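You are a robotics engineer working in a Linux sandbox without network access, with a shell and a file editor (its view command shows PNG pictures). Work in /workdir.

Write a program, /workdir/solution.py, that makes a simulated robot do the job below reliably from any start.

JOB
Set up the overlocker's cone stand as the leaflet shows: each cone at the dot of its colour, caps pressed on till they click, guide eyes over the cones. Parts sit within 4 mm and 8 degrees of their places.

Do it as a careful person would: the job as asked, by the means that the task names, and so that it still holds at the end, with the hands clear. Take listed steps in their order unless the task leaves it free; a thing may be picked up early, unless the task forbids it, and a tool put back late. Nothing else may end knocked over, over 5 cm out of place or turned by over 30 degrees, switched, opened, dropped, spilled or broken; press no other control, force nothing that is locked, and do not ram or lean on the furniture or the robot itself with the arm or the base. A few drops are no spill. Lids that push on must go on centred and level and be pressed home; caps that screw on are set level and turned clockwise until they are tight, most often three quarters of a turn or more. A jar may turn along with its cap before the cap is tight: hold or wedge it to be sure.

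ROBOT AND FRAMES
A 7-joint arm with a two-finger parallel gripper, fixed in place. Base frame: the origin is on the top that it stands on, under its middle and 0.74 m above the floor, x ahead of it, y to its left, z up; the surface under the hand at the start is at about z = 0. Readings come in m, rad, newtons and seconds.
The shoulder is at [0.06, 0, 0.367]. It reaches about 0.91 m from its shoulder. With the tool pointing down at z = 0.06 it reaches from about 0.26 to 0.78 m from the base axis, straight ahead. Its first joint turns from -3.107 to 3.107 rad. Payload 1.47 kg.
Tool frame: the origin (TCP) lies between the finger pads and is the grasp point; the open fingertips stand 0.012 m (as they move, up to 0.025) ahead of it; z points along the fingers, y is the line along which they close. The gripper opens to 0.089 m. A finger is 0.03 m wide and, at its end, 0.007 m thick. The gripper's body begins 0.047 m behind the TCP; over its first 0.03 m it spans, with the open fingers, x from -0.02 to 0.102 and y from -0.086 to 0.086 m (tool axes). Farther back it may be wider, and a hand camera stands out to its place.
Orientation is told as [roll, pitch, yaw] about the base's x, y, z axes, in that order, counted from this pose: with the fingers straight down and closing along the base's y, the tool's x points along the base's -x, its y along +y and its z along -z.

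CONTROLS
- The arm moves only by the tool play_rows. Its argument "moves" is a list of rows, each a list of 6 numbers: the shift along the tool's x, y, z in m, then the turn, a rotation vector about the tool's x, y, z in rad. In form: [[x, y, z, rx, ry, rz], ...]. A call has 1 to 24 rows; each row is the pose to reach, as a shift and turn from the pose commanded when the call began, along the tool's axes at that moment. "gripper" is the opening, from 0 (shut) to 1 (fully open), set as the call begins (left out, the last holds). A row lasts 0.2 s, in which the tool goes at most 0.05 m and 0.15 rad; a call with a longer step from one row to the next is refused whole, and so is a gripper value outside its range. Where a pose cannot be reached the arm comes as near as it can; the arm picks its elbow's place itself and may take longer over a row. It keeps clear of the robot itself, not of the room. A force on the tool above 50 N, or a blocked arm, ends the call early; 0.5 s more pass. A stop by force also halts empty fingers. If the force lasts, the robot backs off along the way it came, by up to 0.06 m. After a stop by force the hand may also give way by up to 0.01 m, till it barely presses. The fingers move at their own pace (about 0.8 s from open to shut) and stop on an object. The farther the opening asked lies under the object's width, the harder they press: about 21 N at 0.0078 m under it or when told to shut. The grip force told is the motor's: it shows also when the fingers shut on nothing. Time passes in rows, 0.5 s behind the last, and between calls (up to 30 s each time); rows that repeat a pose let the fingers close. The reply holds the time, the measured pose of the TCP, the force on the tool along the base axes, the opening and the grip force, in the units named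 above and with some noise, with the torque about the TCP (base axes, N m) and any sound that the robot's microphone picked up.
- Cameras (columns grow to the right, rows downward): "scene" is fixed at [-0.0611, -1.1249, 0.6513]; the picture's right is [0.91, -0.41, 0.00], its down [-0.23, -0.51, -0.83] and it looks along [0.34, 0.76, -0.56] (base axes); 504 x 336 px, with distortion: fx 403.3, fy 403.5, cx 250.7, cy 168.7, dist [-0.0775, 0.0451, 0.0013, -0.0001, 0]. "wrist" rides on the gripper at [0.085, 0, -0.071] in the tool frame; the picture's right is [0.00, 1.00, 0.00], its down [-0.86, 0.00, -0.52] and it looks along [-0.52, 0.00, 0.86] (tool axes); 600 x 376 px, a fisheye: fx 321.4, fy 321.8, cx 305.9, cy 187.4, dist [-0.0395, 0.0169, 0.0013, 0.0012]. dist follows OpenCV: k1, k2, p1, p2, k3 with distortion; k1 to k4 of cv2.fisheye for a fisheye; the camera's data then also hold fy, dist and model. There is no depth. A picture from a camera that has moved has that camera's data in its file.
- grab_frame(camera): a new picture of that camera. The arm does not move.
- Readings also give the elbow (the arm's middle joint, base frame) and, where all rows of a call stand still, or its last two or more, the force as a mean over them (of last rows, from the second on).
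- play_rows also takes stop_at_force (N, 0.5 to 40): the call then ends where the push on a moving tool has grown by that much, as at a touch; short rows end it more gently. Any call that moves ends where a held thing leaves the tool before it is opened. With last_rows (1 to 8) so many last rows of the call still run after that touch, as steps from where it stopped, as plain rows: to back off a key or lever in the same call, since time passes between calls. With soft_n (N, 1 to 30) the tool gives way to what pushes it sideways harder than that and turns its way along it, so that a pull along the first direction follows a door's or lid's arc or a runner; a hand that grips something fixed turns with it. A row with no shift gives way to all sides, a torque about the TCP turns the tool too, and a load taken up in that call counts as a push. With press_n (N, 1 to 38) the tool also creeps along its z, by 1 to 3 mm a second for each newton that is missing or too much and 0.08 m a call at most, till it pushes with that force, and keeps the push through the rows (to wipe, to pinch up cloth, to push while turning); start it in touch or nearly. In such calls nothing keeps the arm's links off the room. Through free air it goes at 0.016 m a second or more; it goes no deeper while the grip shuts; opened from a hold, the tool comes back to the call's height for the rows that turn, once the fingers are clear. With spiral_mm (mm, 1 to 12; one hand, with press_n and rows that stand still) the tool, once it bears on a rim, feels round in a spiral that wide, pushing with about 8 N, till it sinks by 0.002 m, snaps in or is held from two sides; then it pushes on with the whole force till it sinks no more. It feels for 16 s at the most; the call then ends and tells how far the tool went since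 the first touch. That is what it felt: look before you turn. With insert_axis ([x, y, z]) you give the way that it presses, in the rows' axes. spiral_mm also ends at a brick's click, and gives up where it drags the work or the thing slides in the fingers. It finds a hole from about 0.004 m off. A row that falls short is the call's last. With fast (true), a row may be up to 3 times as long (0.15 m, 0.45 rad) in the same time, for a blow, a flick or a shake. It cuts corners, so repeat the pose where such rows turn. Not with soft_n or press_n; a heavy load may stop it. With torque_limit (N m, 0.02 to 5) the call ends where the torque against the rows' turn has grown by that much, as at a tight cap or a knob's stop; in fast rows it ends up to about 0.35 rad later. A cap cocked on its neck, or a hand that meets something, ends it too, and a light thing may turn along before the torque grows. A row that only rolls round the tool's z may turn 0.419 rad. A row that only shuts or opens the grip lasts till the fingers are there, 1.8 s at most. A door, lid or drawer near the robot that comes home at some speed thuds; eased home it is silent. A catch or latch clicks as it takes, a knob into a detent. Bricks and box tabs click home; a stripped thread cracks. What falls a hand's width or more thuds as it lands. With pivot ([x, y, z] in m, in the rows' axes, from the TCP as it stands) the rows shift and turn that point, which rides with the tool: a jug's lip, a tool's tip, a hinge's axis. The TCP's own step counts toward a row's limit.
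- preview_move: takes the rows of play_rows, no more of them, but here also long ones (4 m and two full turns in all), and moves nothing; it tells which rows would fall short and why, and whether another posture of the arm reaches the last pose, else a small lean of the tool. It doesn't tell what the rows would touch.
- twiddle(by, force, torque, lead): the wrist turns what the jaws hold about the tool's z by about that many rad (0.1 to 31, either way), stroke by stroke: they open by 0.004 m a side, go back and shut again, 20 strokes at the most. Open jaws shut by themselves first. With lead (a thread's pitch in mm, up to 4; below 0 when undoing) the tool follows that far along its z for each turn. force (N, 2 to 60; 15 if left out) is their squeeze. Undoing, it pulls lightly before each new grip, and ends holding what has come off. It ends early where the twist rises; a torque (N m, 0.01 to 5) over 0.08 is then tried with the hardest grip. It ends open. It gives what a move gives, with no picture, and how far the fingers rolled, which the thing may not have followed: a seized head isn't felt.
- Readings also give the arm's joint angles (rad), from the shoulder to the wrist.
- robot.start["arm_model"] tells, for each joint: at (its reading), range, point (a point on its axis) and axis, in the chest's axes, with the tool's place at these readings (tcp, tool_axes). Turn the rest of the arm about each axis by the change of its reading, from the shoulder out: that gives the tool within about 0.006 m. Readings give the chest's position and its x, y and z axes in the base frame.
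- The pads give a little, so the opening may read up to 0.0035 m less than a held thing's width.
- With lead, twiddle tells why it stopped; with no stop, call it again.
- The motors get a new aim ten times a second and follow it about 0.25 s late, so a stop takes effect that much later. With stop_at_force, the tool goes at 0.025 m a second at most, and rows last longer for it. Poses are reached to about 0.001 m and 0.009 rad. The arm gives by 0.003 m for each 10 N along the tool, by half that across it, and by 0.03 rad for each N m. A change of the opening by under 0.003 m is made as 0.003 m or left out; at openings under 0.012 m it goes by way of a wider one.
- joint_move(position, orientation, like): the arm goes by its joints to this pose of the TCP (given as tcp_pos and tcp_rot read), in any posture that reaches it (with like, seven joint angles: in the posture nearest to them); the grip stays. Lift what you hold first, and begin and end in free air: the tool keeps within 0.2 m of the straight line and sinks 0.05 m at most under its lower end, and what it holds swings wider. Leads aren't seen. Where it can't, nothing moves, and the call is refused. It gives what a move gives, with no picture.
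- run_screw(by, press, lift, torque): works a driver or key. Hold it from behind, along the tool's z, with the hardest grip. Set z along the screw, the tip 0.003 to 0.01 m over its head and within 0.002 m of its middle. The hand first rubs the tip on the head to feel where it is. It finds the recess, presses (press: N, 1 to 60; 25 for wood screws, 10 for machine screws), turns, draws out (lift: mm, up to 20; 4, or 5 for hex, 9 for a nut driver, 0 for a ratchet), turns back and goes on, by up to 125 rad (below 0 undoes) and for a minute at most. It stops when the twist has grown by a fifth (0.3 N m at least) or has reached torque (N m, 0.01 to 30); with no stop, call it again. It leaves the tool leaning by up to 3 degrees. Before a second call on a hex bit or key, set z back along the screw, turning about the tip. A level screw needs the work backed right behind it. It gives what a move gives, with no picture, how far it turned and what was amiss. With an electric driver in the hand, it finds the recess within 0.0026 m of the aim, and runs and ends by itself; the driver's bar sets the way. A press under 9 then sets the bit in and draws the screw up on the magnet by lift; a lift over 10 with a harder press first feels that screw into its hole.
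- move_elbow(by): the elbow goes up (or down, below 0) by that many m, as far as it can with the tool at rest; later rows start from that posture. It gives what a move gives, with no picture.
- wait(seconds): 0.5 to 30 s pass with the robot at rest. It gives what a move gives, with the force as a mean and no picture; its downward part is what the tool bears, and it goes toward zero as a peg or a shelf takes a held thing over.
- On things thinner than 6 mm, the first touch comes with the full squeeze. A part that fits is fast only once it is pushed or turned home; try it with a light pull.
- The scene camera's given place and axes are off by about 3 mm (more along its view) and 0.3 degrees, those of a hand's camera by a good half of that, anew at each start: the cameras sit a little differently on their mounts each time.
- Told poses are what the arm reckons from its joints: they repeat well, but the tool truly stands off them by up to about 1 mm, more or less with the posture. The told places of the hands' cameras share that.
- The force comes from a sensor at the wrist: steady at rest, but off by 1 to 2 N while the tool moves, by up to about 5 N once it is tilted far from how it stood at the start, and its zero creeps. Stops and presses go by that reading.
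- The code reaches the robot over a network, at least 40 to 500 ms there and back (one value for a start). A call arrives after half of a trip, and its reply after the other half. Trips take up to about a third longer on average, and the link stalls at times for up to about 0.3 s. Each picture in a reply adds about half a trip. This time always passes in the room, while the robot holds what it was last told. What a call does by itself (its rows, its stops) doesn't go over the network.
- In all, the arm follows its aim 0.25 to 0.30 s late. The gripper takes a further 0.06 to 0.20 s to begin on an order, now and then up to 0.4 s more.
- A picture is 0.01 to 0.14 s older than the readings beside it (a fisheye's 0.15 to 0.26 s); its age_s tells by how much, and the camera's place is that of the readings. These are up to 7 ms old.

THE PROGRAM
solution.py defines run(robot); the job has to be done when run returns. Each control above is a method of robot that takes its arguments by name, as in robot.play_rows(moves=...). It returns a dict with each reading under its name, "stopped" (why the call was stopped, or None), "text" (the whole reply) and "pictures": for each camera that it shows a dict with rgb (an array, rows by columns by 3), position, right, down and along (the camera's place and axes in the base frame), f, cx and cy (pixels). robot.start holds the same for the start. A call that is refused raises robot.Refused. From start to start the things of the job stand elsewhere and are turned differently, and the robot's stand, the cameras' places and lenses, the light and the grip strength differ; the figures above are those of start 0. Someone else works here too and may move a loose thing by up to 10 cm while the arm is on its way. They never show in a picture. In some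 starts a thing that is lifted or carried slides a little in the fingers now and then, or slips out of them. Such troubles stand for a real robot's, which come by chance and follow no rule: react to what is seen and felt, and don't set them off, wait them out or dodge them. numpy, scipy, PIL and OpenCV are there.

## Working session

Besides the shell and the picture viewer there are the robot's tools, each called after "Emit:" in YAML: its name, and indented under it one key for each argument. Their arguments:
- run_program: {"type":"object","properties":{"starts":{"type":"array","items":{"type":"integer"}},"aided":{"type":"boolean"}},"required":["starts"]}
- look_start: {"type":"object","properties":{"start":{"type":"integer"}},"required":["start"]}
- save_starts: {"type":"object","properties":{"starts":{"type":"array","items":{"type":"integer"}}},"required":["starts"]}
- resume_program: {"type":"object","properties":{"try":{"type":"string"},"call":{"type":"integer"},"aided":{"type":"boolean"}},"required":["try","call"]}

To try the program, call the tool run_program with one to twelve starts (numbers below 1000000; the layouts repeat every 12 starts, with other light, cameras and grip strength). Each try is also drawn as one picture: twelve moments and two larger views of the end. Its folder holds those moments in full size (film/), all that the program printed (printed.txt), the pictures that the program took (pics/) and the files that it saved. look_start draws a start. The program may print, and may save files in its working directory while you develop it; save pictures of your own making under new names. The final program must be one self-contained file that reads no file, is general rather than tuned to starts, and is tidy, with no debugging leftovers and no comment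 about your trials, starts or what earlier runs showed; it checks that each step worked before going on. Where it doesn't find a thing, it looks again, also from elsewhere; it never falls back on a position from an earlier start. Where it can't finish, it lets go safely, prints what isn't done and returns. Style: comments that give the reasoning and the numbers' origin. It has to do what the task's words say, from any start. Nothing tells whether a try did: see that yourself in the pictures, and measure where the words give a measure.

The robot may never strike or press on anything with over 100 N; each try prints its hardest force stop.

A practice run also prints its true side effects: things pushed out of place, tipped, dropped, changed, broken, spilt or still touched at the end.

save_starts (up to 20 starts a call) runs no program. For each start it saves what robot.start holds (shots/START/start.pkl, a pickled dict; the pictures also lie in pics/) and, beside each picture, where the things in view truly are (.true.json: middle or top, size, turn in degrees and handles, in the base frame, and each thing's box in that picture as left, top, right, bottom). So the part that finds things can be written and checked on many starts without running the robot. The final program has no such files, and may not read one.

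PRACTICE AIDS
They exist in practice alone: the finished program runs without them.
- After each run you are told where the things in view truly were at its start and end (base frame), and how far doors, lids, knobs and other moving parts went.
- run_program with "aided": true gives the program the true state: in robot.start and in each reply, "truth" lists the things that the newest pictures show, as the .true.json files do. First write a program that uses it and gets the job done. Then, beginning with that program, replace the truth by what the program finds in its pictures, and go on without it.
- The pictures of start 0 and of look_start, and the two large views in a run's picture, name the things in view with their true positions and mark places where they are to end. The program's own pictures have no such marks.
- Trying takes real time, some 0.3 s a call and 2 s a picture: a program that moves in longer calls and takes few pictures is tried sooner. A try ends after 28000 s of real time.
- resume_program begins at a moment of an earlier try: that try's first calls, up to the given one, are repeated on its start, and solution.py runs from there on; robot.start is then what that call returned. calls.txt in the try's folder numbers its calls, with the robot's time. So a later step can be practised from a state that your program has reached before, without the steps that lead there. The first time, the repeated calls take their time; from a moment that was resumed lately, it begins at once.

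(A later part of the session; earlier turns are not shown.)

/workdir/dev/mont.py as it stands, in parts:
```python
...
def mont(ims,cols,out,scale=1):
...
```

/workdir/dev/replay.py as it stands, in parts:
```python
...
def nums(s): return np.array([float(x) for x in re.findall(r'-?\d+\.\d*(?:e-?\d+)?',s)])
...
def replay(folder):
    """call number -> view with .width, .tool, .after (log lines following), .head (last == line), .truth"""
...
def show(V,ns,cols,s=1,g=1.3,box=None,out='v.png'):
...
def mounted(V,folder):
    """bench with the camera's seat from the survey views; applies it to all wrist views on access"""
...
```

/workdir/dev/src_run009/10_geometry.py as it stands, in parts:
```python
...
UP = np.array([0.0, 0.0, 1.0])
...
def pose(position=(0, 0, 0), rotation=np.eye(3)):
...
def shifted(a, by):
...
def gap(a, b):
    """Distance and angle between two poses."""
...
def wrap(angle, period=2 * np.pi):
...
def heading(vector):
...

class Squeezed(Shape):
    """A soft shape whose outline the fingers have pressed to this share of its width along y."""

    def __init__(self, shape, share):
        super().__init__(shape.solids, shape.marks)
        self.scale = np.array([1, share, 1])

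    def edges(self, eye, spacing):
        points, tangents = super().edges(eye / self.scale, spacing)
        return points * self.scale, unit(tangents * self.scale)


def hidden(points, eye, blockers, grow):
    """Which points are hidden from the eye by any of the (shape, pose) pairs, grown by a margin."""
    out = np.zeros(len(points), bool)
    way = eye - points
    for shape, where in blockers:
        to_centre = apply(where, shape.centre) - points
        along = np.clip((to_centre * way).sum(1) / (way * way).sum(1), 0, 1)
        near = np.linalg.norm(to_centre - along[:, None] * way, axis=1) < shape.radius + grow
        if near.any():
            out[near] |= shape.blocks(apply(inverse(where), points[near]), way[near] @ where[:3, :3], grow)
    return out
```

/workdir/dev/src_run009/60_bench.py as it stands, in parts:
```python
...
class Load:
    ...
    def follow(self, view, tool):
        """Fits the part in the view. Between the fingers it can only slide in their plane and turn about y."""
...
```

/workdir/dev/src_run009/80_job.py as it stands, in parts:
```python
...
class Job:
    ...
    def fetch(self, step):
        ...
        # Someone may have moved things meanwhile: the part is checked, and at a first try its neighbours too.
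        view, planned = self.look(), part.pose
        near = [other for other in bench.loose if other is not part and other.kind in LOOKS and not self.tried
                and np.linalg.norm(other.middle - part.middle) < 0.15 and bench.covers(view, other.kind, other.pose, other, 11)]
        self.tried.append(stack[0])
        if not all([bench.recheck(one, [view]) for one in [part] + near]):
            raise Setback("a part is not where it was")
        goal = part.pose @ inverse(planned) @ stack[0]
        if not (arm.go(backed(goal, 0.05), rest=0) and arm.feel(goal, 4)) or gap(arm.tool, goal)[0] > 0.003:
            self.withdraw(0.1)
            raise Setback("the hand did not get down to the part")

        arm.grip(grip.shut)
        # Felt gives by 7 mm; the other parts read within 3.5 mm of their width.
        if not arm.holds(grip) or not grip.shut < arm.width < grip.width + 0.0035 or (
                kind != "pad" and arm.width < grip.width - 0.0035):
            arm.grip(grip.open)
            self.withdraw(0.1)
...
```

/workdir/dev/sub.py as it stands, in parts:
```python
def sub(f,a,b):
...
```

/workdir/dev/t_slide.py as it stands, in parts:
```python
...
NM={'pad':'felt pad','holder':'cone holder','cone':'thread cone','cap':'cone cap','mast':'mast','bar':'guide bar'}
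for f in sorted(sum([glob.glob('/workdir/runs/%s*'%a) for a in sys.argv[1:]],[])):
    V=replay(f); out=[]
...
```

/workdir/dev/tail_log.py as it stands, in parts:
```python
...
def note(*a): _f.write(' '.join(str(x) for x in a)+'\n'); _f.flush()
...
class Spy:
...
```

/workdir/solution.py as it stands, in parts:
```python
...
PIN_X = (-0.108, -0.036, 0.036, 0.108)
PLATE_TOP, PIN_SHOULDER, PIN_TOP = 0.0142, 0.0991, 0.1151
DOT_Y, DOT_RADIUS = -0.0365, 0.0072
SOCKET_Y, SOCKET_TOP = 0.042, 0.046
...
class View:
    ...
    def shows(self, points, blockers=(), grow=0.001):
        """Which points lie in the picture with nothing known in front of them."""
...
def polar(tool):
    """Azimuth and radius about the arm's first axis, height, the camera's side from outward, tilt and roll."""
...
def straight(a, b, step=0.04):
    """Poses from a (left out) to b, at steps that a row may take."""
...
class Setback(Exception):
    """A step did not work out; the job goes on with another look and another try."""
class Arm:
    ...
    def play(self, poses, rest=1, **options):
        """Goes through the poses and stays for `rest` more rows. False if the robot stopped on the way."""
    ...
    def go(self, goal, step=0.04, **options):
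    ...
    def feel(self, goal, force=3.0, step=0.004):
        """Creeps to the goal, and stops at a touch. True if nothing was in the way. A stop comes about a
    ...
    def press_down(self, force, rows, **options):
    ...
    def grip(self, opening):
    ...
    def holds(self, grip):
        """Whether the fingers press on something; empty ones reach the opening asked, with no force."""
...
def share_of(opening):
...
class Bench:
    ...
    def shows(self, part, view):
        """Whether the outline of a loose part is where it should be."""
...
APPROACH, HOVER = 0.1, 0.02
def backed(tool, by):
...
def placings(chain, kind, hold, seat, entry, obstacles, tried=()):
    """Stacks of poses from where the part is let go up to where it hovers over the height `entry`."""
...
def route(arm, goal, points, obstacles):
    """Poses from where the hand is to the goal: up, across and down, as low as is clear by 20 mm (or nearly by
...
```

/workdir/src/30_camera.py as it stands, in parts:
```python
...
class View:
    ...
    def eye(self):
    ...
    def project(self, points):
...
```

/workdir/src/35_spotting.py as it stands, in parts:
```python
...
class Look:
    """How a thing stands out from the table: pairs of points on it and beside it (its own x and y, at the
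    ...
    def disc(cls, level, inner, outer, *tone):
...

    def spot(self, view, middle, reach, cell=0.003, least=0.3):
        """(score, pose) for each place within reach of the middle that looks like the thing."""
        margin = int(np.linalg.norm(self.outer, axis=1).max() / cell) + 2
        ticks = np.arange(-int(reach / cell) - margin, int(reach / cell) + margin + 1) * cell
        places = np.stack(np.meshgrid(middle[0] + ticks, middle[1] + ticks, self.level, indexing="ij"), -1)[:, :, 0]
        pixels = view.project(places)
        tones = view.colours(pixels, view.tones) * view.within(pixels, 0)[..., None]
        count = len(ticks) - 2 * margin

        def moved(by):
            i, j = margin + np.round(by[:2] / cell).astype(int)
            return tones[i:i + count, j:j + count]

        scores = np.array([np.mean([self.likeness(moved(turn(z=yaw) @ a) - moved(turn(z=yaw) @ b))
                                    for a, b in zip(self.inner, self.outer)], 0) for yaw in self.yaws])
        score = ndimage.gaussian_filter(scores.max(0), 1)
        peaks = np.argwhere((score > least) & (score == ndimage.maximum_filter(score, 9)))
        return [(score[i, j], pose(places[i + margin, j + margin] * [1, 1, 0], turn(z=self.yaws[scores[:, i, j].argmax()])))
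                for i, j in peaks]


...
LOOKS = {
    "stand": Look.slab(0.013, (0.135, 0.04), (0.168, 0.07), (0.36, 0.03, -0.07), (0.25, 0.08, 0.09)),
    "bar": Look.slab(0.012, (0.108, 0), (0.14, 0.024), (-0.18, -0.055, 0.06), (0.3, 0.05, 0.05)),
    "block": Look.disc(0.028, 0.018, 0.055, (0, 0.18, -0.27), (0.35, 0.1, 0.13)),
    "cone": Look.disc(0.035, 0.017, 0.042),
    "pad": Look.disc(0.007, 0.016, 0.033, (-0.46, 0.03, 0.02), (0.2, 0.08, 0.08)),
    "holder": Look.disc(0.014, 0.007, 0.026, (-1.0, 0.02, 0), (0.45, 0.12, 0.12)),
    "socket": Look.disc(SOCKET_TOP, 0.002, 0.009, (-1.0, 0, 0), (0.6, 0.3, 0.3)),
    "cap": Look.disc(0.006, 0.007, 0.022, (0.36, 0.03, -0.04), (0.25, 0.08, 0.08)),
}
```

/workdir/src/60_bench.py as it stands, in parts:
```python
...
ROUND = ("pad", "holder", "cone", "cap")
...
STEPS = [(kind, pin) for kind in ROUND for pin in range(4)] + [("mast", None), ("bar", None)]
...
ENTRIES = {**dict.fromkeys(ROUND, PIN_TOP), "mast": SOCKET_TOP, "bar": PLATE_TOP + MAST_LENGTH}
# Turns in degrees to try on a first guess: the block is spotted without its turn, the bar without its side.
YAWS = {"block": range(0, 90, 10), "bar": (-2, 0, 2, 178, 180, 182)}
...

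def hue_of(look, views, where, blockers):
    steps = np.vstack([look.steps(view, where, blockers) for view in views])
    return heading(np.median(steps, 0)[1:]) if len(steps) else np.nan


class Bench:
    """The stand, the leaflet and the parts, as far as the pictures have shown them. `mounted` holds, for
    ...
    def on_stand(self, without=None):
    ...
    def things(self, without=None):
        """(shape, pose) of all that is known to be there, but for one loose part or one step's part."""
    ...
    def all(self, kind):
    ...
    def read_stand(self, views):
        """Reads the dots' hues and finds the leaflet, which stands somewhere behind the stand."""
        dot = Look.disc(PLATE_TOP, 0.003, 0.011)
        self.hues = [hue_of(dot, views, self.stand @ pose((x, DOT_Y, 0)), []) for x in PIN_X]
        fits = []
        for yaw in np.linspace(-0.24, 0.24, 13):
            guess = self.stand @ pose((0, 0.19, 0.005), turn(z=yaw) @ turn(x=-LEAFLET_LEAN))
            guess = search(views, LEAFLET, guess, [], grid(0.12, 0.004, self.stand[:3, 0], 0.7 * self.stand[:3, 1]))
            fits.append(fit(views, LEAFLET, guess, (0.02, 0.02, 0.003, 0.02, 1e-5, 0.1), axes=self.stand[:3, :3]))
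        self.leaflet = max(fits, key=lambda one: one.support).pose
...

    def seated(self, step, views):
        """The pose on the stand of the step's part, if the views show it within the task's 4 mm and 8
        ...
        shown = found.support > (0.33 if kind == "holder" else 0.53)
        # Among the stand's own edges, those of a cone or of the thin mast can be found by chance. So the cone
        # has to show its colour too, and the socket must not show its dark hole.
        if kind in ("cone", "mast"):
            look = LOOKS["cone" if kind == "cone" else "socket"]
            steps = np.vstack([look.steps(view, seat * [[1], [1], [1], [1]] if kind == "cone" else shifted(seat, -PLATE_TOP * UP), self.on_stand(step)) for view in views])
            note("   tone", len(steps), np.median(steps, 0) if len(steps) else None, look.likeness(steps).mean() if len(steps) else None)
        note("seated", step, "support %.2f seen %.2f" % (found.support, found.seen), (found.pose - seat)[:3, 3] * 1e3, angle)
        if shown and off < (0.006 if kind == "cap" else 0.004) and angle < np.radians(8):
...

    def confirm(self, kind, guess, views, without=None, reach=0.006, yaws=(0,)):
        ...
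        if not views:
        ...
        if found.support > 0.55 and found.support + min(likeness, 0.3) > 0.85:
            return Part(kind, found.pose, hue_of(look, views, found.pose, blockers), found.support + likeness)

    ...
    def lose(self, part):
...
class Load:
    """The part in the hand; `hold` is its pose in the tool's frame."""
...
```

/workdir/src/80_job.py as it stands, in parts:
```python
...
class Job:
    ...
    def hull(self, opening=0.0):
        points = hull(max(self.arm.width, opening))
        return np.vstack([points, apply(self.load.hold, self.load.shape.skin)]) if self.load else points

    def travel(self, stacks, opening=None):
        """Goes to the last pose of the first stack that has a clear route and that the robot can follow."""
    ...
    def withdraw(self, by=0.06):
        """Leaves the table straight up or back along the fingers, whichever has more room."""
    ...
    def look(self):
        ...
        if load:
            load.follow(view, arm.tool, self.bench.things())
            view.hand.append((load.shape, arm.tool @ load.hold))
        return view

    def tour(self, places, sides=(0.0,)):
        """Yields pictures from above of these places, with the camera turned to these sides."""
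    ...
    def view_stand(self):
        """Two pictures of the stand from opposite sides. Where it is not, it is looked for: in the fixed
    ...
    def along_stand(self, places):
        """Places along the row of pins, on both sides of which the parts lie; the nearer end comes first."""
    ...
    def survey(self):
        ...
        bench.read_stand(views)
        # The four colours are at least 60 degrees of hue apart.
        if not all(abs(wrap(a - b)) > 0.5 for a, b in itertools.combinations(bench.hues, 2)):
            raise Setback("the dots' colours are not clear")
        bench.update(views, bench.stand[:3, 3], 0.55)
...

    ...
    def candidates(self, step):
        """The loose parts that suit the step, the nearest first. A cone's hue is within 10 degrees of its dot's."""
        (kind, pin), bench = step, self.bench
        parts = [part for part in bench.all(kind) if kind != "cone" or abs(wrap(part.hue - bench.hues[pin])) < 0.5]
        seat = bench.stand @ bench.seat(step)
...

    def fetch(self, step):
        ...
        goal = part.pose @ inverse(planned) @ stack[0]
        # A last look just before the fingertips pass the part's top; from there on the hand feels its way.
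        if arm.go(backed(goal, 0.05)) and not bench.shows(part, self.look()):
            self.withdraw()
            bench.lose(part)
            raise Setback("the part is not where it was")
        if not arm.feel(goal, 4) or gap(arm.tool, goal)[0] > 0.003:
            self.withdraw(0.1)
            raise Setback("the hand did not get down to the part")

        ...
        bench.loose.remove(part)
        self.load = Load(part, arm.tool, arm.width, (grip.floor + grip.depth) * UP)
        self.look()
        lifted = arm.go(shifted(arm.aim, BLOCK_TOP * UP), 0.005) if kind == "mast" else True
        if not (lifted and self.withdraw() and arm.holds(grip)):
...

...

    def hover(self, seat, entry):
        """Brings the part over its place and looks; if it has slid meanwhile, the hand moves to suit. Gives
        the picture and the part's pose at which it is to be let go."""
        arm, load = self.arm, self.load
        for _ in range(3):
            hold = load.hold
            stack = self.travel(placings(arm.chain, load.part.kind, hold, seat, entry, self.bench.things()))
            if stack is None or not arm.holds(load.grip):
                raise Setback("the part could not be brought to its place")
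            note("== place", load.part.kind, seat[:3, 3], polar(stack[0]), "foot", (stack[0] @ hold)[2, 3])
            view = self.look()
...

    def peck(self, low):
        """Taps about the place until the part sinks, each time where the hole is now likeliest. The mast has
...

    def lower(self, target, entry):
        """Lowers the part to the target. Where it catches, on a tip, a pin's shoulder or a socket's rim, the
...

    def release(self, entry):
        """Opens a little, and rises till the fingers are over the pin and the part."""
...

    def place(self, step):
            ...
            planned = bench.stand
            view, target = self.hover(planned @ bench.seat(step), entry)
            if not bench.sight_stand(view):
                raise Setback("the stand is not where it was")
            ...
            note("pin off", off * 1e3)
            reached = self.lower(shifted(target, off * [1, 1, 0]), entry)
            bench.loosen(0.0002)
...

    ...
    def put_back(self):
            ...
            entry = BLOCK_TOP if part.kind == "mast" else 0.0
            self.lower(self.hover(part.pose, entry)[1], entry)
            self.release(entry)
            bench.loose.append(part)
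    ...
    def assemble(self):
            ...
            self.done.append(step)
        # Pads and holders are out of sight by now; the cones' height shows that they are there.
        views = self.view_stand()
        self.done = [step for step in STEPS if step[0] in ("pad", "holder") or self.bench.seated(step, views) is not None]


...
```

```bash
cd /workdir/dev && python3 - <<'E'
from sub import sub
s=open('/workdir/src/60_bench.py').read()
i=s.index('        # Among the stand\'s own edges'); j=s.index('        note("seated"')
s=s[:i]+'''        # Among the stand's own edges, those of a cone or of the thin mast can be found by chance. So the cone
        # has to show its dot's colour, and the socket must not show its hole, which is darker by 0.9 or more.
        if kind == "cone":
            shown &= same_hue(hue_of(LOOKS[kind].step_in(views, seat, blockers)), self.hues[pin])
        if kind == "mast":
            shown &= HOLE.step_in(views, self.stand @ pose((0, SOCKET_Y, 0)), self.on_stand(step))[0] > -0.5
'''+s[j:]
open('/workdir/src/60_bench.py','w').write(s)
sub('60_bench.py','''def hue_of(look, views, where, blockers):
    steps = np.vstack([look.steps(view, where, blockers) for view in views])
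    return heading(np.median(steps, 0)[1:]) if len(steps) else np.nan


''','')
sub('60_bench.py','''        dot = Look.disc(PLATE_TOP, 0.003, 0.011)
        self.hues = [hue_of(dot, views, self.stand @ pose((x, DOT_Y, 0)), []) for x in PIN_X]
''','''        self.hues = [hue_of(DOT.step_in(views, self.stand @ pose((x, DOT_Y, 0)))) for x in PIN_X]
''')
sub('60_bench.py','hue_of(look, views, found.pose, blockers)','hue_of(look.step_in(views, found.pose, blockers))')
sub('35_spotting.py','''    "socket": Look.disc(SOCKET_TOP, 0.002, 0.009, (-1.0, 0, 0), (0.6, 0.3, 0.3)),
''','')
sub('35_spotting.py','''    def spot(self,''','''    def step_in(self, views, where, blockers=()):
        """The median of those steps in all the views; not a number if none shows them."""
        steps = np.vstack([self.steps(view, where, blockers) for view in views])
        return np.median(steps, 0) if len(steps) else np.full(3, np.nan)

    def spot(self,''')
sub('35_spotting.py','''(0.25, 0.08, 0.08)),
}
''','''(0.25, 0.08, 0.08)),
}
DOT, HOLE = Look.disc(PLATE_TOP, 0.003, 0.011), Look.disc(SOCKET_TOP, 0.002, 0.009)


def hue_of(step):
    """The hue of a step in tone, as an angle. Dots and thread give steps of 0.5 or more, grey things none."""
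    return heading(step[1:]) if np.hypot(*step[1:]) > 0.2 else np.nan


def same_hue(a, b):
    """A cone's hue is within 10 degrees of its dot's, and the four colours are at least 60 degrees apart."""
    return abs(wrap(a - b)) < 0.5
''')
sub('80_job.py','''        # The four colours are at least 60 degrees of hue apart.
        if not all(abs(wrap(a - b)) > 0.5 for a, b in itertools.combinations(bench.hues, 2)):
''','''        if np.isnan(bench.hues).any() or any(same_hue(*pair) for pair in itertools.combinations(bench.hues, 2)):
''')
sub('80_job.py',''' A cone's hue is within 10 degrees of its dot's."""''','"""')
sub('80_job.py','abs(wrap(part.hue - bench.hues[pin])) < 0.5]','same_hue(part.hue, bench.hues[pin])]')
sub('80_job.py','''            load.follow(view, arm.tool, self.bench.things())
            view.hand.append((load.shape, arm.tool @ load.hold))''','''            view.hand.append((load.part.shape, arm.tool @ load.hold))''')
sub('80_job.py','self.load.shape.skin','self.load.part.shape.skin')
sub('80_job.py','''        # A last look just before the fingertips pass the part's top; from there on the hand feels its way.
        if arm.go(backed(goal, 0.05)) and not bench.shows(part, self.look()):
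            self.withdraw()
            bench.lose(part)
            raise Setback("the part is not where it was")
        if not arm.feel(goal, 4) or gap(arm.tool, goal)[0] > 0.003:
''','''        if not (arm.go(backed(goal, 0.05), rest=0) and arm.feel(goal, 4)) or gap(arm.tool, goal)[0] > 0.003:
''')
sub('80_job.py','''        self.load = Load(part, arm.tool, arm.width, (grip.floor + grip.depth) * UP)
        self.look()
''','''        self.load = Load(part, arm.tool, grip)
''')
s=open('/workdir/src/80_job.py').read()
i=s.index('    def hover(self, seat, entry):'); j=s.index('    def peck(self, low):')
s=s[:i]+'''    def hover(self, seat, entry):
        """Brings the part over its place. Gives the tool's pose at which it is to be let go."""
        arm, load = self.arm, self.load
        stack = self.travel(placings(arm.chain, load.part.kind, load.hold, seat, entry, self.bench.things()))
        if stack is None or not arm.holds(load.grip):
            raise Setback("the part could not be brought to its place")
        note("== place", load.part.kind, seat[:3, 3], polar(stack[0]), "foot", (stack[0] @ load.hold)[2, 3])
        return stack[0]

'''+s[j:]
i=s.index('    def lower(self, target, entry):'); j=s.index('    def release(self, entry):')
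s=s[:i]+'''    def lower(self, low, entry, catch):
        """Lowers the part from over its place to the tool's pose `low`. It can catch as far down as the height
        `catch`; there the hand feels round for the hole. If it finds none, the part is lifted off again."""
        arm, load, kind = self.arm, self.load, self.load.part.kind
        foot = (low @ load.hold)[2, 3]
        over = shifted(low, (entry + HOVER - foot) * UP)
        # A part that has slid down in the fingers meets its seat that much sooner. So any touch that comes
        # well below the last catch will do: from there the part can only sink home.
        past = catch - foot - min(0.014, 0.4 * (catch - foot))
        arm.go(over, rest=0)
        for attempt in range(7):
            if not arm.holds(load.grip):
                raise Setback("the part slipped out")
            end = shifted(arm.aim, (low[2, 3] - (0 if kind == "pad" else 0.004) - arm.aim[2, 3]) * UP)
            slow = min(arm.aim[2, 3] - low[2, 3] - (catch - foot - 0.006), arm.aim[2, 3] - end[2, 3])
            if (slow < 0.002 or arm.feel(shifted(arm.aim, -slow * UP), step=0.002)) and arm.aim[2, 3] > end[2, 3] + 0.001:
                arm.feel(end)
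            note("foot", (arm.tool @ load.hold - low @ load.hold)[:3, 3] * 1e3)
            level = arm.tool[2, 3]
            if level - low[2, 3] < 0.005:
                break
            # A stop comes late, and the catch may have given way meanwhile.
            arm.feel(shifted(arm.aim, -0.005 * UP), step=0.001)
            if arm.tool[2, 3] < level - 0.003:
                continue
            if level - low[2, 3] < past:
                break
            if kind in ROUND and attempt < 4:
                arm.press_down(5, 3, spiral_mm=4)
                note("spiral", (arm.tool @ load.hold - low @ load.hold)[:3, 3] * 1e3)
                if arm.tool[2, 3] - low[2, 3] < 0.005:
                    break
            elif not self.peck(low):
                break
        if arm.tool[2, 3] - low[2, 3] < past:
            return True
        arm.go(shifted(arm.aim, (over[2, 3] - arm.aim[2, 3]) * UP), 0.01)
        return False

'''+s[j:]
open('/workdir/src/80_job.py','w').write(s)
sub('80_job.py','''            view, target = self.hover(planned @ bench.seat(step), entry)
''','''            low = self.hover(planned @ bench.seat(step), entry)
            view = self.look()
''')
sub('80_job.py','''self.lower(shifted(target, off * [1, 1, 0]), entry)''','''self.lower(shifted(low, off * [1, 1, 0]), entry, CATCHES[step[0]])''')
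sub('80_job.py','''            self.lower(self.hover(part.pose, entry)[1], entry)
''','''            self.lower(self.hover(part.pose, entry), entry, max(entry, 0.02))
''')
sub('60_bench.py','''# Turns in degrees''','''CATCHES = {**ENTRIES, **dict.fromkeys(("pad", "holder", "cone"), PIN_SHOULDER)}
# Turns in degrees''')
sub('80_job.py','''        # Pads and holders are out of sight by now; the cones' height shows that they are there.
        views = self.view_stand()
        self.done = [step for step in STEPS if step[0] in ("pad", "holder") or self.bench.seated(step, views) is not None]
''','''        # All else is held by the caps or holds the bar, and is partly out of sight by now.
        views = self.view_stand()
        self.done = [step for step in STEPS if step[0] not in ("cap", "bar") or self.bench.seated(step, views) is not None]
''')
s=open('/workdir/src/10_geometry.py').read()
i=s.index('class Squeezed'); j=s.index('def hidden(')
open('/workdir/src/10_geometry.py','w').write(s[:i]+s[j:])
E
cat > exp_drop.py <<'E'


def run(robot):
    import traceback
    robot=Spy(robot); job=Job(robot); arm,bench=job.arm,job.bench
    rng=np.random.default_rng(int(abs(arm.tool[0,3])*1e5))
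    job.survey()
    steps=[s for k in ('cone','holder','cap','bar','mast') for s in STEPS if s[0]==k]+[('pad',0),('pad',3)]
    bench.mounted={}
    for step in steps:
        try:
            job.tried=[]; kind=step[0]
            if kind=='bar': bench.mounted['mast',None]=pose((0,SOCKET_Y,PLATE_TOP))
            seat=bench.stand@bench.seat(step)
            early=rng.random()<0.25 and kind!='mast'
            if early:
                w=job.withdraw
                def wd(by=0.06):
                    job.withdraw=w
                    if by!=0.06: return w(by)
                    s=shifted(arm.aim,0.004*UP); way=[s]+straight(s,backed(s,0.06),0.02); k=rng.integers(2,4)
                    arm.play(way[:k],rest=0); arm.play(way[k:],gripper=share_of(job.load.grip.width+0.004)); return True
                job.withdraw=wd
            try: job.fetch(step)
            except Setback as e:
                note('!! fetch',e)
                if not job.load: continue
            finally: bench.mounted={}
            load=job.load
            if not early:
                stack=next(placings(arm.chain,kind,load.hold,seat,ENTRIES[kind],bench.things()))
                path=route(arm,stack[-1],job.hull(),bench.things())
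                k=int(rng.integers(1,max(2,len(path)-1)))
                arm.play(path[:k],rest=0); arm.play(path[k:],gripper=share_of(load.grip.width+0.004))
            where=(arm.tool@load.hold)[:3,3]
            note('== dropped',kind,'early' if early else (k,len(path)),load.part.pose[:3,3],where)
            job.load=None; arm.grip(load.grip.open); arm.go(shifted(arm.aim,0.08*UP)); robot.wait(seconds=3)
            list(job.tour([(load.part.pose[:3,3]+where)/2*[1,1,0]],(-0.8,0.8)))
        except Exception: note(traceback.format_exc())
    robot.grab_frame(camera='scene')
    list(job.tour(job.along_stand((-0.34,-0.12,0.12,0.34))))
E
cd /workdir && cat src/*.py dev/tail_log.py dev/exp_drop.py > solution.py && python3 -m py_compile solution.py; rm -rf __pycache__
```

```text
(no output)
```

Emit:
run_program:
  starts: [8,9,10]
  aided: true

```text
start 8: the program ran to its end; ended at 576 s after 286 calls; force stops 0; side effects: none; picture: runs/011_start8/film.png
truly, at the start (base frame, m): felt pad middle [0.323, 0.004, 0.004], turned -66.0 degrees; cone holder middle [0.344, -0.079, 0.019], turned -19.0 degrees; thread cone middle [0.737, -0.191, 0.038], turned -33.0 degrees; felt pad middle [0.689, -0.271, 0.004], turned -57.0 degrees; cone holder middle [0.627, -0.353, 0.019], turned -49.0 degrees; thread cone middle [0.784, -0.261, 0.038], turned -39.0 degrees; felt pad middle [0.338, 0.129, 0.004], turned -62.0 degrees; cone holder middle [0.229, 0.021, 0.019], turned -11.0 degrees; thread cone middle [0.426, 0.089, 0.038], turned -36.0 degrees; felt pad middle [0.707, -0.373, 0.004], turned -40.0 degrees; cone holder middle [0.552, -0.42, 0.019], turned -41.0 degrees; thread cone middle [0.457, 0.184, 0.038], turned -26.0 degrees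; mast middle [0.765, -0.464, 0.106], turned -34.0 degrees; thread guide bar middle [0.46, -0.252, 0.009], turned -69.0 degrees; cone cap middle [0.206, -0.065, 0.01], turned -35.0 degrees; cone cap middle [0.207, 0.098, 0.01], turned -28.0 degrees
truly, at the end (base frame, m): felt pad middle [0.332, 0.004, 0.004], turned -65.0 degrees; cone holder middle [0.238, -0.084, 0.012], turned 132.0 degrees; thread cone middle [0.647, -0.244, 0.022], turned -47.0 degrees; felt pad middle [0.69, -0.271, 0.004], turned -59.0 degrees; cone holder middle [0.599, -0.326, 0.012], turned 140.0 degrees; thread cone middle [0.526, -0.21, 0.028], turned 133.0 degrees; felt pad middle [0.338, 0.129, 0.004], turned -62.0 degrees; cone holder middle [0.229, 0.021, 0.019], turned -11.0 degrees; thread cone middle [0.555, -0.131, 0.052], turned -66.0 degrees; felt pad middle [0.707, -0.373, 0.004], turned -40.0 degrees; cone holder middle [0.551, -0.419, 0.019], turned -38.0 degrees; thread cone middle [0.425, 0.302, 0.022], turned 25.0 degrees; mast middle [0.747, -0.45, 0.13], turned -34.0 degrees; thread guide bar middle [0.452, -0.259, 0.009], turned -67.0 degrees; cone cap middle [0.206, -0.065, 0.01], turned -35.0 degrees; cone cap middle [0.215, 0.103, 0.01], turned -25.0 degrees

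start 9: the program ran to its end; ended at 532 s after 311 calls; force stops 0; side effects: none; picture: runs/011_start9/film.png
truly, at the start (base frame, m): felt pad middle [0.658, -0.138, 0.004], turned 173.0 degrees; cone holder middle [0.573, -0.004, 0.019], turned -174.0 degrees; thread cone middle [0.243, -0.386, 0.038], turned -174.0 degrees; felt pad middle [0.231, -0.186, 0.004], turned -152.0 degrees; cone holder middle [0.222, -0.088, 0.019], turned -172.0 degrees; thread cone middle [0.166, -0.276, 0.038], turned 178.0 degrees; felt pad middle [0.756, -0.162, 0.004], turned -165.0 degrees; cone holder middle [0.643, -0.066, 0.019], turned -149.0 degrees; thread cone middle [0.679, -0.274, 0.038], turned 176.0 degrees; felt pad middle [0.14, -0.185, 0.004], turned 161.0 degrees; cone holder middle [0.151, -0.072, 0.019], turned 172.0 degrees; thread cone middle [0.788, -0.259, 0.038], turned 176.0 degrees; mast middle [-0.005, -0.21, 0.106], turned -173.0 degrees; thread guide bar middle [0.393, -0.041, 0.009], turned -168.0 degrees; cone cap middle [0.733, -0.061, 0.01], turned -141.0 degrees; cone cap middle [0.825, -0.03, 0.01], turned 166.0 degrees
truly, at the end (base frame, m): felt pad middle [0.657, -0.137, 0.004], turned 177.0 degrees; cone holder middle [0.577, -0.065, 0.019], turned -174.0 degrees; thread cone middle [0.35, -0.301, 0.022], turned -33.0 degrees; felt pad middle [0.314, -0.204, 0.018], turned -134.0 degrees; cone holder middle [0.24, -0.099, 0.019], turned -178.0 degrees; thread cone middle [0.168, -0.279, 0.038], turned -171.0 degrees; felt pad middle [0.756, -0.162, 0.004], turned -165.0 degrees; cone holder middle [0.65, -0.065, 0.019], turned -138.0 degrees; thread cone middle [0.614, -0.297, 0.022], turned 99.0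 degrees; felt pad middle [0.139, -0.185, 0.004], turned 161.0 degrees; cone holder middle [0.167, -0.074, 0.019], turned 163.0 degrees; thread cone middle [0.804, -0.262, 0.038], turned 177.0 degrees; mast middle [0.225, -0.244, 0.009], turned -123.0 degrees; thread guide bar middle [0.402, -0.092, 0.03], turned -166.0 degrees; cone cap middle [0.739, -0.054, 0.01], turned -157.0 degrees; cone cap middle [0.825, -0.03, 0.01], turned 166.0 degrees

start 10: the program ran to its end; ended at 516 s after 315 calls; force stops 0; side effects: cs bar was dropped, not set down; cs green was dropped, not set down; cs blue was dropped, not set down; cs red was dropped, not set down; picture: runs/011_start10/film.png
truly, at the start (base frame, m): felt pad middle [0.554, 0.369, 0.004], turned -136.0 degrees; cone holder middle [0.489, 0.44, 0.019], turned -161.0 degrees; thread cone middle [0.384, -0.039, 0.038], turned -114.0 degrees; felt pad middle [0.297, 0.051, 0.004], turned -133.0 degrees; cone holder middle [0.247, 0.118, 0.019], turned -112.0 degrees; thread cone middle [0.311, -0.093, 0.038], turned -159.0 degrees; felt pad middle [0.648, 0.382, 0.004], turned -118.0 degrees; cone holder middle [0.606, 0.436, 0.019], turned -163.0 degrees; thread cone middle [0.672, 0.27, 0.038], turned -123.0 degrees; felt pad middle [0.243, -0.046, 0.004], turned -140.0 degrees; cone holder middle [0.16, -0.001, 0.019], turned -137.0 degrees; thread cone middle [0.73, 0.335, 0.038], turned -139.0 degrees; mast middle [0.232, -0.145, 0.106], turned -132.0 degrees; thread guide bar middle [0.347, 0.259, 0.009], turned -117.0 degrees; cone cap middle [0.51, 0.547, 0.01], turned -107.0 degrees; cone cap middle [0.619, 0.567, 0.01], turned -114.0 degrees
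truly, at the end (base frame, m): felt pad middle [0.498, 0.342, 0.021], turned 62.0 degrees; cone holder middle [0.474, 0.353, 0.019], turned 110.0 degrees; thread cone middle [0.422, 0.018, 0.038], turned -30.0 degrees; felt pad middle [0.324, 0.054, 0.004], turned -133.0 degrees; cone holder middle [0.296, 0.115, 0.012], turned -97.0 degrees; thread cone middle [0.564, 0.118, 0.022], turned 148.0 degrees; felt pad middle [0.648, 0.382, 0.004], turned -118.0 degrees; cone holder middle [0.614, 0.44, 0.019], turned -169.0 degrees; thread cone middle [0.433, 0.152, 0.052], turned -145.0 degrees; felt pad middle [0.243, -0.046, 0.004], turned -140.0 degrees; cone holder middle [0.241, -0.03, 0.027], turned -134.0 degrees; thread cone middle [0.724, 0.33, 0.038], turned -139.0 degrees; mast middle [0.539, 0.132, 0.013], turned -20.0 degrees; thread guide bar middle [0.424, 0.228, 0.021], turned -111.0 degrees; cone cap middle [0.544, 0.273, 0.025], turned 176.0 degrees; cone cap middle [0.619, 0.567, 0.01], turned -114.0 degrees
```

```bash
cd /workdir/dev && cat > t_drop.py <<'E'
from replay import *
NM={'pad':'felt pad','holder':'cone holder','cone':'thread cone','cap':'cone cap','mast':'mast','bar':'guide bar'}
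for f in sorted(sum([glob.glob('/workdir/runs/%s*'%a) for a in sys.argv[1:]],[])):
    V=replay(f); seen=set(); prev=[]; print(f[-11:])
    for n,(fn,cam,w,tool,head,after,T) in V.info.items():
        if head.startswith('== dropped') and head not in seen and T:
            seen.add(head); kind=head.split()[2]; x=nums(head)[-6:]
            th=[t for t in T if NM[kind] in t['name']]
            old=[np.array(t['centre']) for t in prev if NM[kind] in t['name']]
            new=[t for t in th if all(np.linalg.norm(np.array(t['centre'])-o)>0.003 for o in old)] or sorted(th,key=lambda t:np.linalg.norm(np.array(t['centre'][:2])-x[:2]))[:1]
            t=min(new,key=lambda t:np.linalg.norm(np.array(t['centre'][:2])-x[:2])) if new else None
            print(' ',n,' '.join(head.split()[2:5]).split('[')[0],None if t is None else 'd=%.0f z=%.3f tilt=%d'%(1e3*np.linalg.norm(np.array(t['centre'][:2])-x[:2]),t['centre'][2],t['tilt']))
        if T and not head.startswith('== dropped') or T and head in seen: prev=prev+T if not head.startswith('== dropped') else prev+T
E
python3 t_drop.py 011; grep -h '^!!\|Error' ../runs/011*/log.txt | sort | uniq -c
```

```text
011_start10
  42 cone (4, 13) d=73 z=0.038 tilt=0
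  63 cone (8, 14) d=331 z=0.022 tilt=94
  84 cone (10, 12) d=265 z=0.052 tilt=0
  101 cone early  d=4 z=0.038 tilt=0
  119 holder (4, 9) d=105 z=0.019 tilt=0
  137 holder early  d=51 z=0.012 tilt=103
  158 holder (1, 11) d=88 z=0.027 tilt=0
  180 holder (1, 15) d=9 z=0.019 tilt=0
  204 cap (8, 13) d=272 z=0.025 tilt=112
  234 bar (5, 11) d=63 z=0.021 tilt=171
  258 mast (11, 16) d=414 z=0.013 tilt=86
  280 pad (4, 7) d=62 z=0.021 tilt=49
  299 pad (1, 6) d=29 z=0.004 tilt=0
/011_start8
  41 cone (1, 12) d=100 z=0.022 tilt=94
  59 cone (10, 12) d=263 z=0.028 tilt=109
  77 cone (9, 11) d=255 z=0.052 tilt=0
  106 holder (1, 6) d=105 z=0.012 tilt=103
  130 holder early  d=38 z=0.012 tilt=103
  149 holder (2, 10) d=1 z=0.019 tilt=0
  169 cap (7, 12) d=73 z=0.010 tilt=0
  186 cap early  d=10 z=0.010 tilt=0
  203 cap early  d=234 z=0.010 tilt=0
  227 mast (7, 15) d=24 z=0.130 tilt=0
  249 pad (4, 7) d=10 z=0.004 tilt=0
  269 pad (3, 7) d=1 z=0.004 tilt=0
/011_start9
  43 cone (7, 14) d=137 z=0.022 tilt=94
  63 cone early  d=9 z=0.038 tilt=0
  85 cone (1, 10) d=68 z=0.022 tilt=94
  102 cone early  d=9 z=0.038 tilt=0
  119 holder early  d=8 z=0.019 tilt=0
  144 holder early  d=19 z=0.019 tilt=0
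  165 holder (1, 16) d=19 z=0.019 tilt=0
  187 cap (2, 9) d=10 z=0.010 tilt=0
  205 cap early  d=282 z=0.010 tilt=0
  234 bar early  d=31 z=0.030 tilt=90
  255 mast (12, 19) d=231 z=0.009 tilt=87
  276 pad early  d=1 z=0.004 tilt=0
  295 pad (3, 6) d=86 z=0.018 tilt=0
      2 !! fetch a part is not where it was
      1 !! fetch no cap is to be seen where the hand can take it
      1 !! fetch the fingers did not shut on the part
      5 !! fetch the hand did not get down to the part
     17 !! fetch the part did not come up with the hand
```

```bash
cd /workdir/dev && python3 - <<'E'
from replay import *
W={}
for s in (8,9,10):
    V=replay('011_start%d'%s); ns=list(V.info)[-4:]
    for n in ns[0:4]: W[s*1000+n]=V[n]
show(W,[k for i,k in enumerate(W) if i%4 in (1,2)],2,1.3,1.1)
E
```

```text
(no output)
```

View /workdir/dev/v.png

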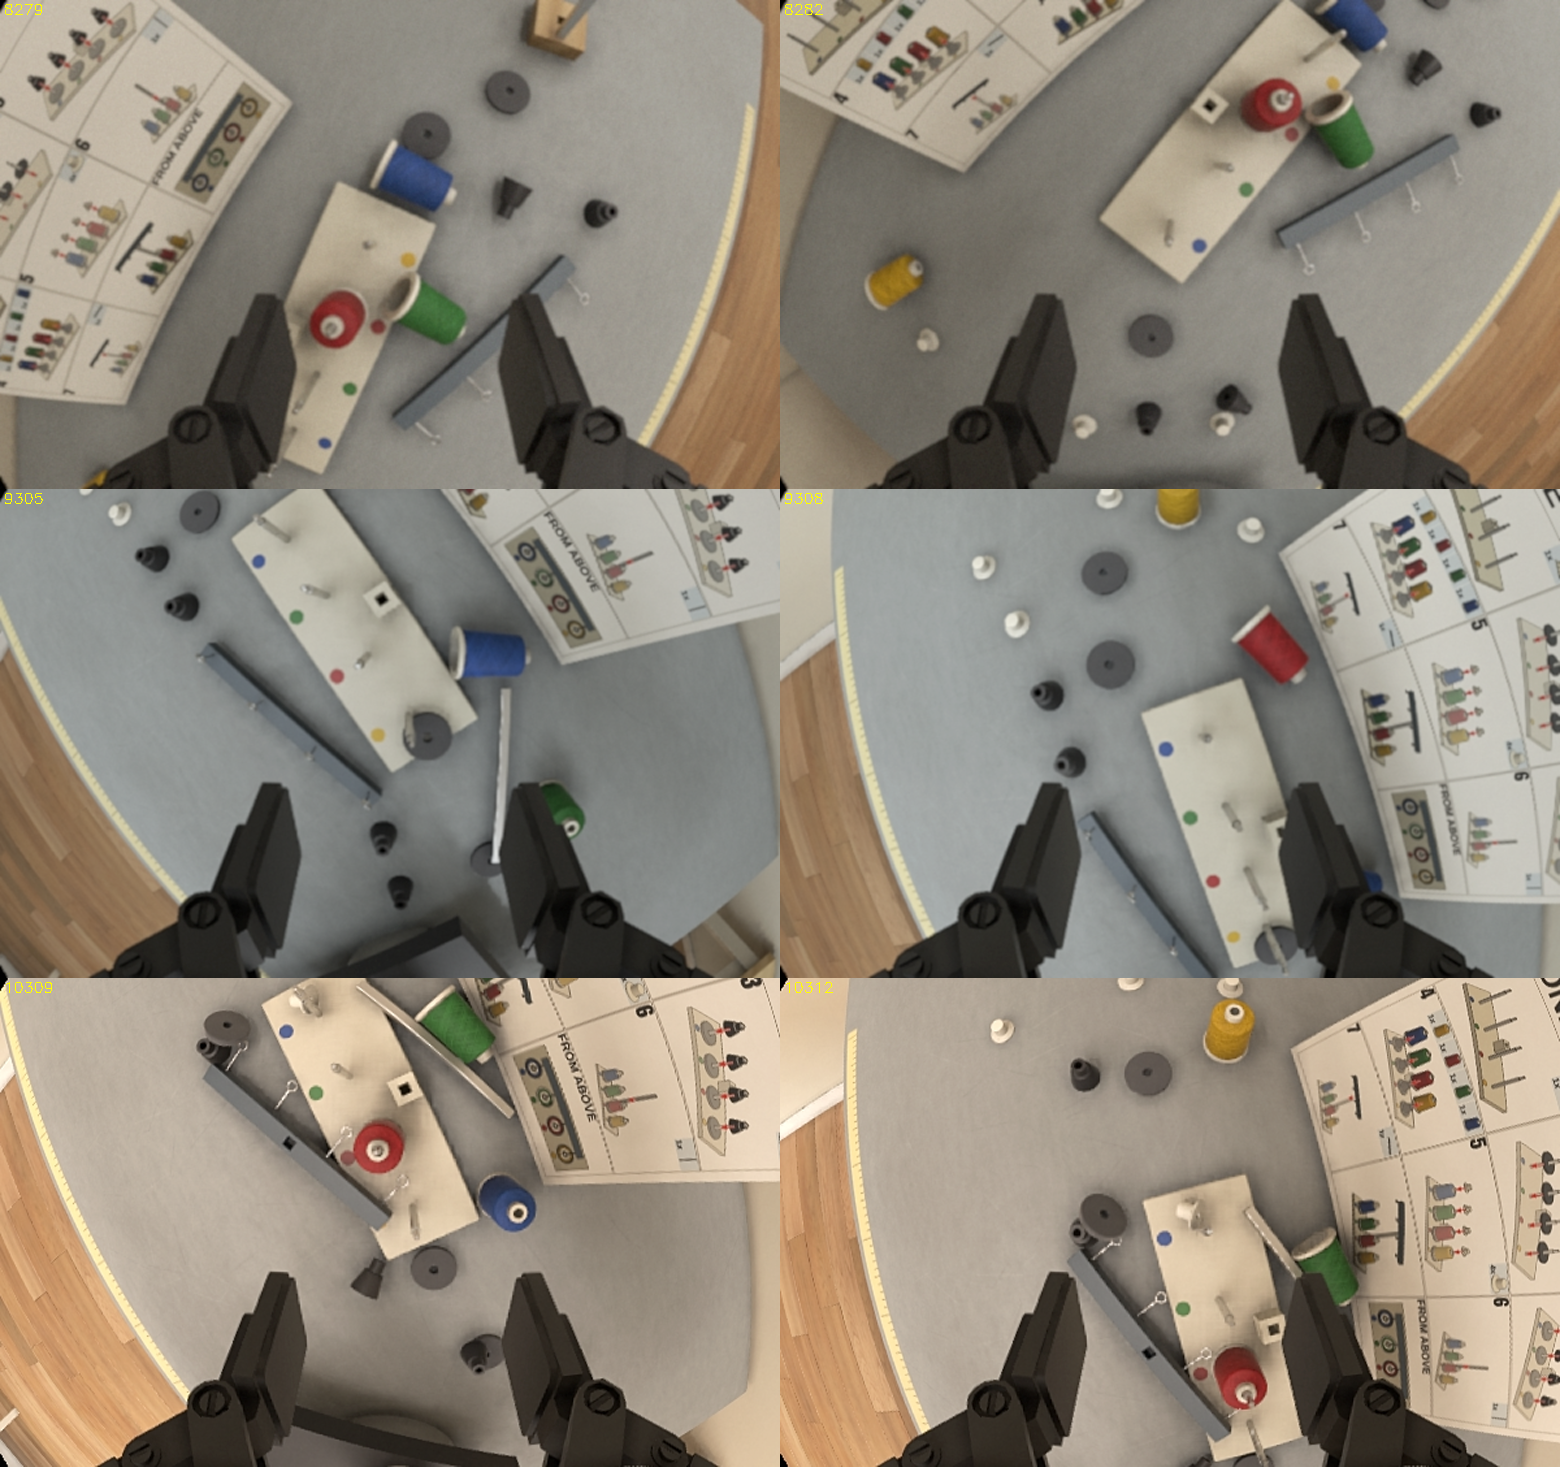

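```bash
cd /workdir/dev && python3 - <<'E'
from replay import *
ims=[]
for folder,name in (('011_start9','mast'),('011_start10','mast'),('010_start4','mast'),('011_start9','guide bar'),('011_start10','guide bar')):
    V=replay(folder); mounted(V,folder); k=0
    for n in list(V.info)[::-1]:
        if V.info[n][1]!='wrist' or not V.info[n][6]: continue
        v=V[n]; t=[t for t in v.truth if name in t['name'] and t['tilt']>60]
        if not t: continue
        t=t[0]; c=np.array(t['centre'])
        if not v.shows(c[None])[0] or np.linalg.norm(v.eye[:2]-c[:2])>0.25: continue
        if k==0: print(folder,t)
        p=v.project(c).astype(int); im=cv2.copyMakeBorder(v.rgb.astype(np.uint8)[...,::-1],110,110,110,110,0)[p[1]:p[1]+220,p[0]:p[0]+220]
        ims.append(cv2.resize(im,None,fx=1.4,fy=1.4,interpolation=cv2.INTER_CUBIC)); k+=1
        if k==3: break
    while k<3: ims.append(np.zeros((308,308,3),np.uint8)); k+=1
mont([ims[i*3+j] for j in range(3) for i in range(5)],5,'v.png')
E
```

```text
011_start9 {'name': 'mast', 'centre': [0.225, -0.244, 0.009], 'size': [0.01, 0.01, 0.2], 'yaw': -123.0, 'tilt': 87, 'foot_top_z': [0.0, 0.019]}
011_start10 {'name': 'mast', 'centre': [0.539, 0.132, 0.013], 'size': [0.01, 0.01, 0.2], 'yaw': -20.0, 'tilt': 86, 'foot_top_z': [0.0, 0.026]}
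010_start4 {'name': 'mast', 'centre': [0.342, -0.464, 0.019], 'size': [0.01, 0.01, 0.2], 'yaw': 125.0, 'tilt': 90, 'foot_top_z': [0.014, 0.024]}
011_start9 {'name': 'thread guide bar', 'centre': [0.402, -0.092, 0.03], 'size': [0.244, 0.06, 0.018], 'yaw': -166.0, 'tilt': 90, 'foot_top_z': [0.0, 0.06]}
011_start10 {'name': 'thread guide bar', 'centre': [0.424, 0.228, 0.021], 'size': [0.244, 0.06, 0.018], 'yaw': -111.0, 'tilt': 171, 'foot_top_z': [0.0, 0.042]}
```

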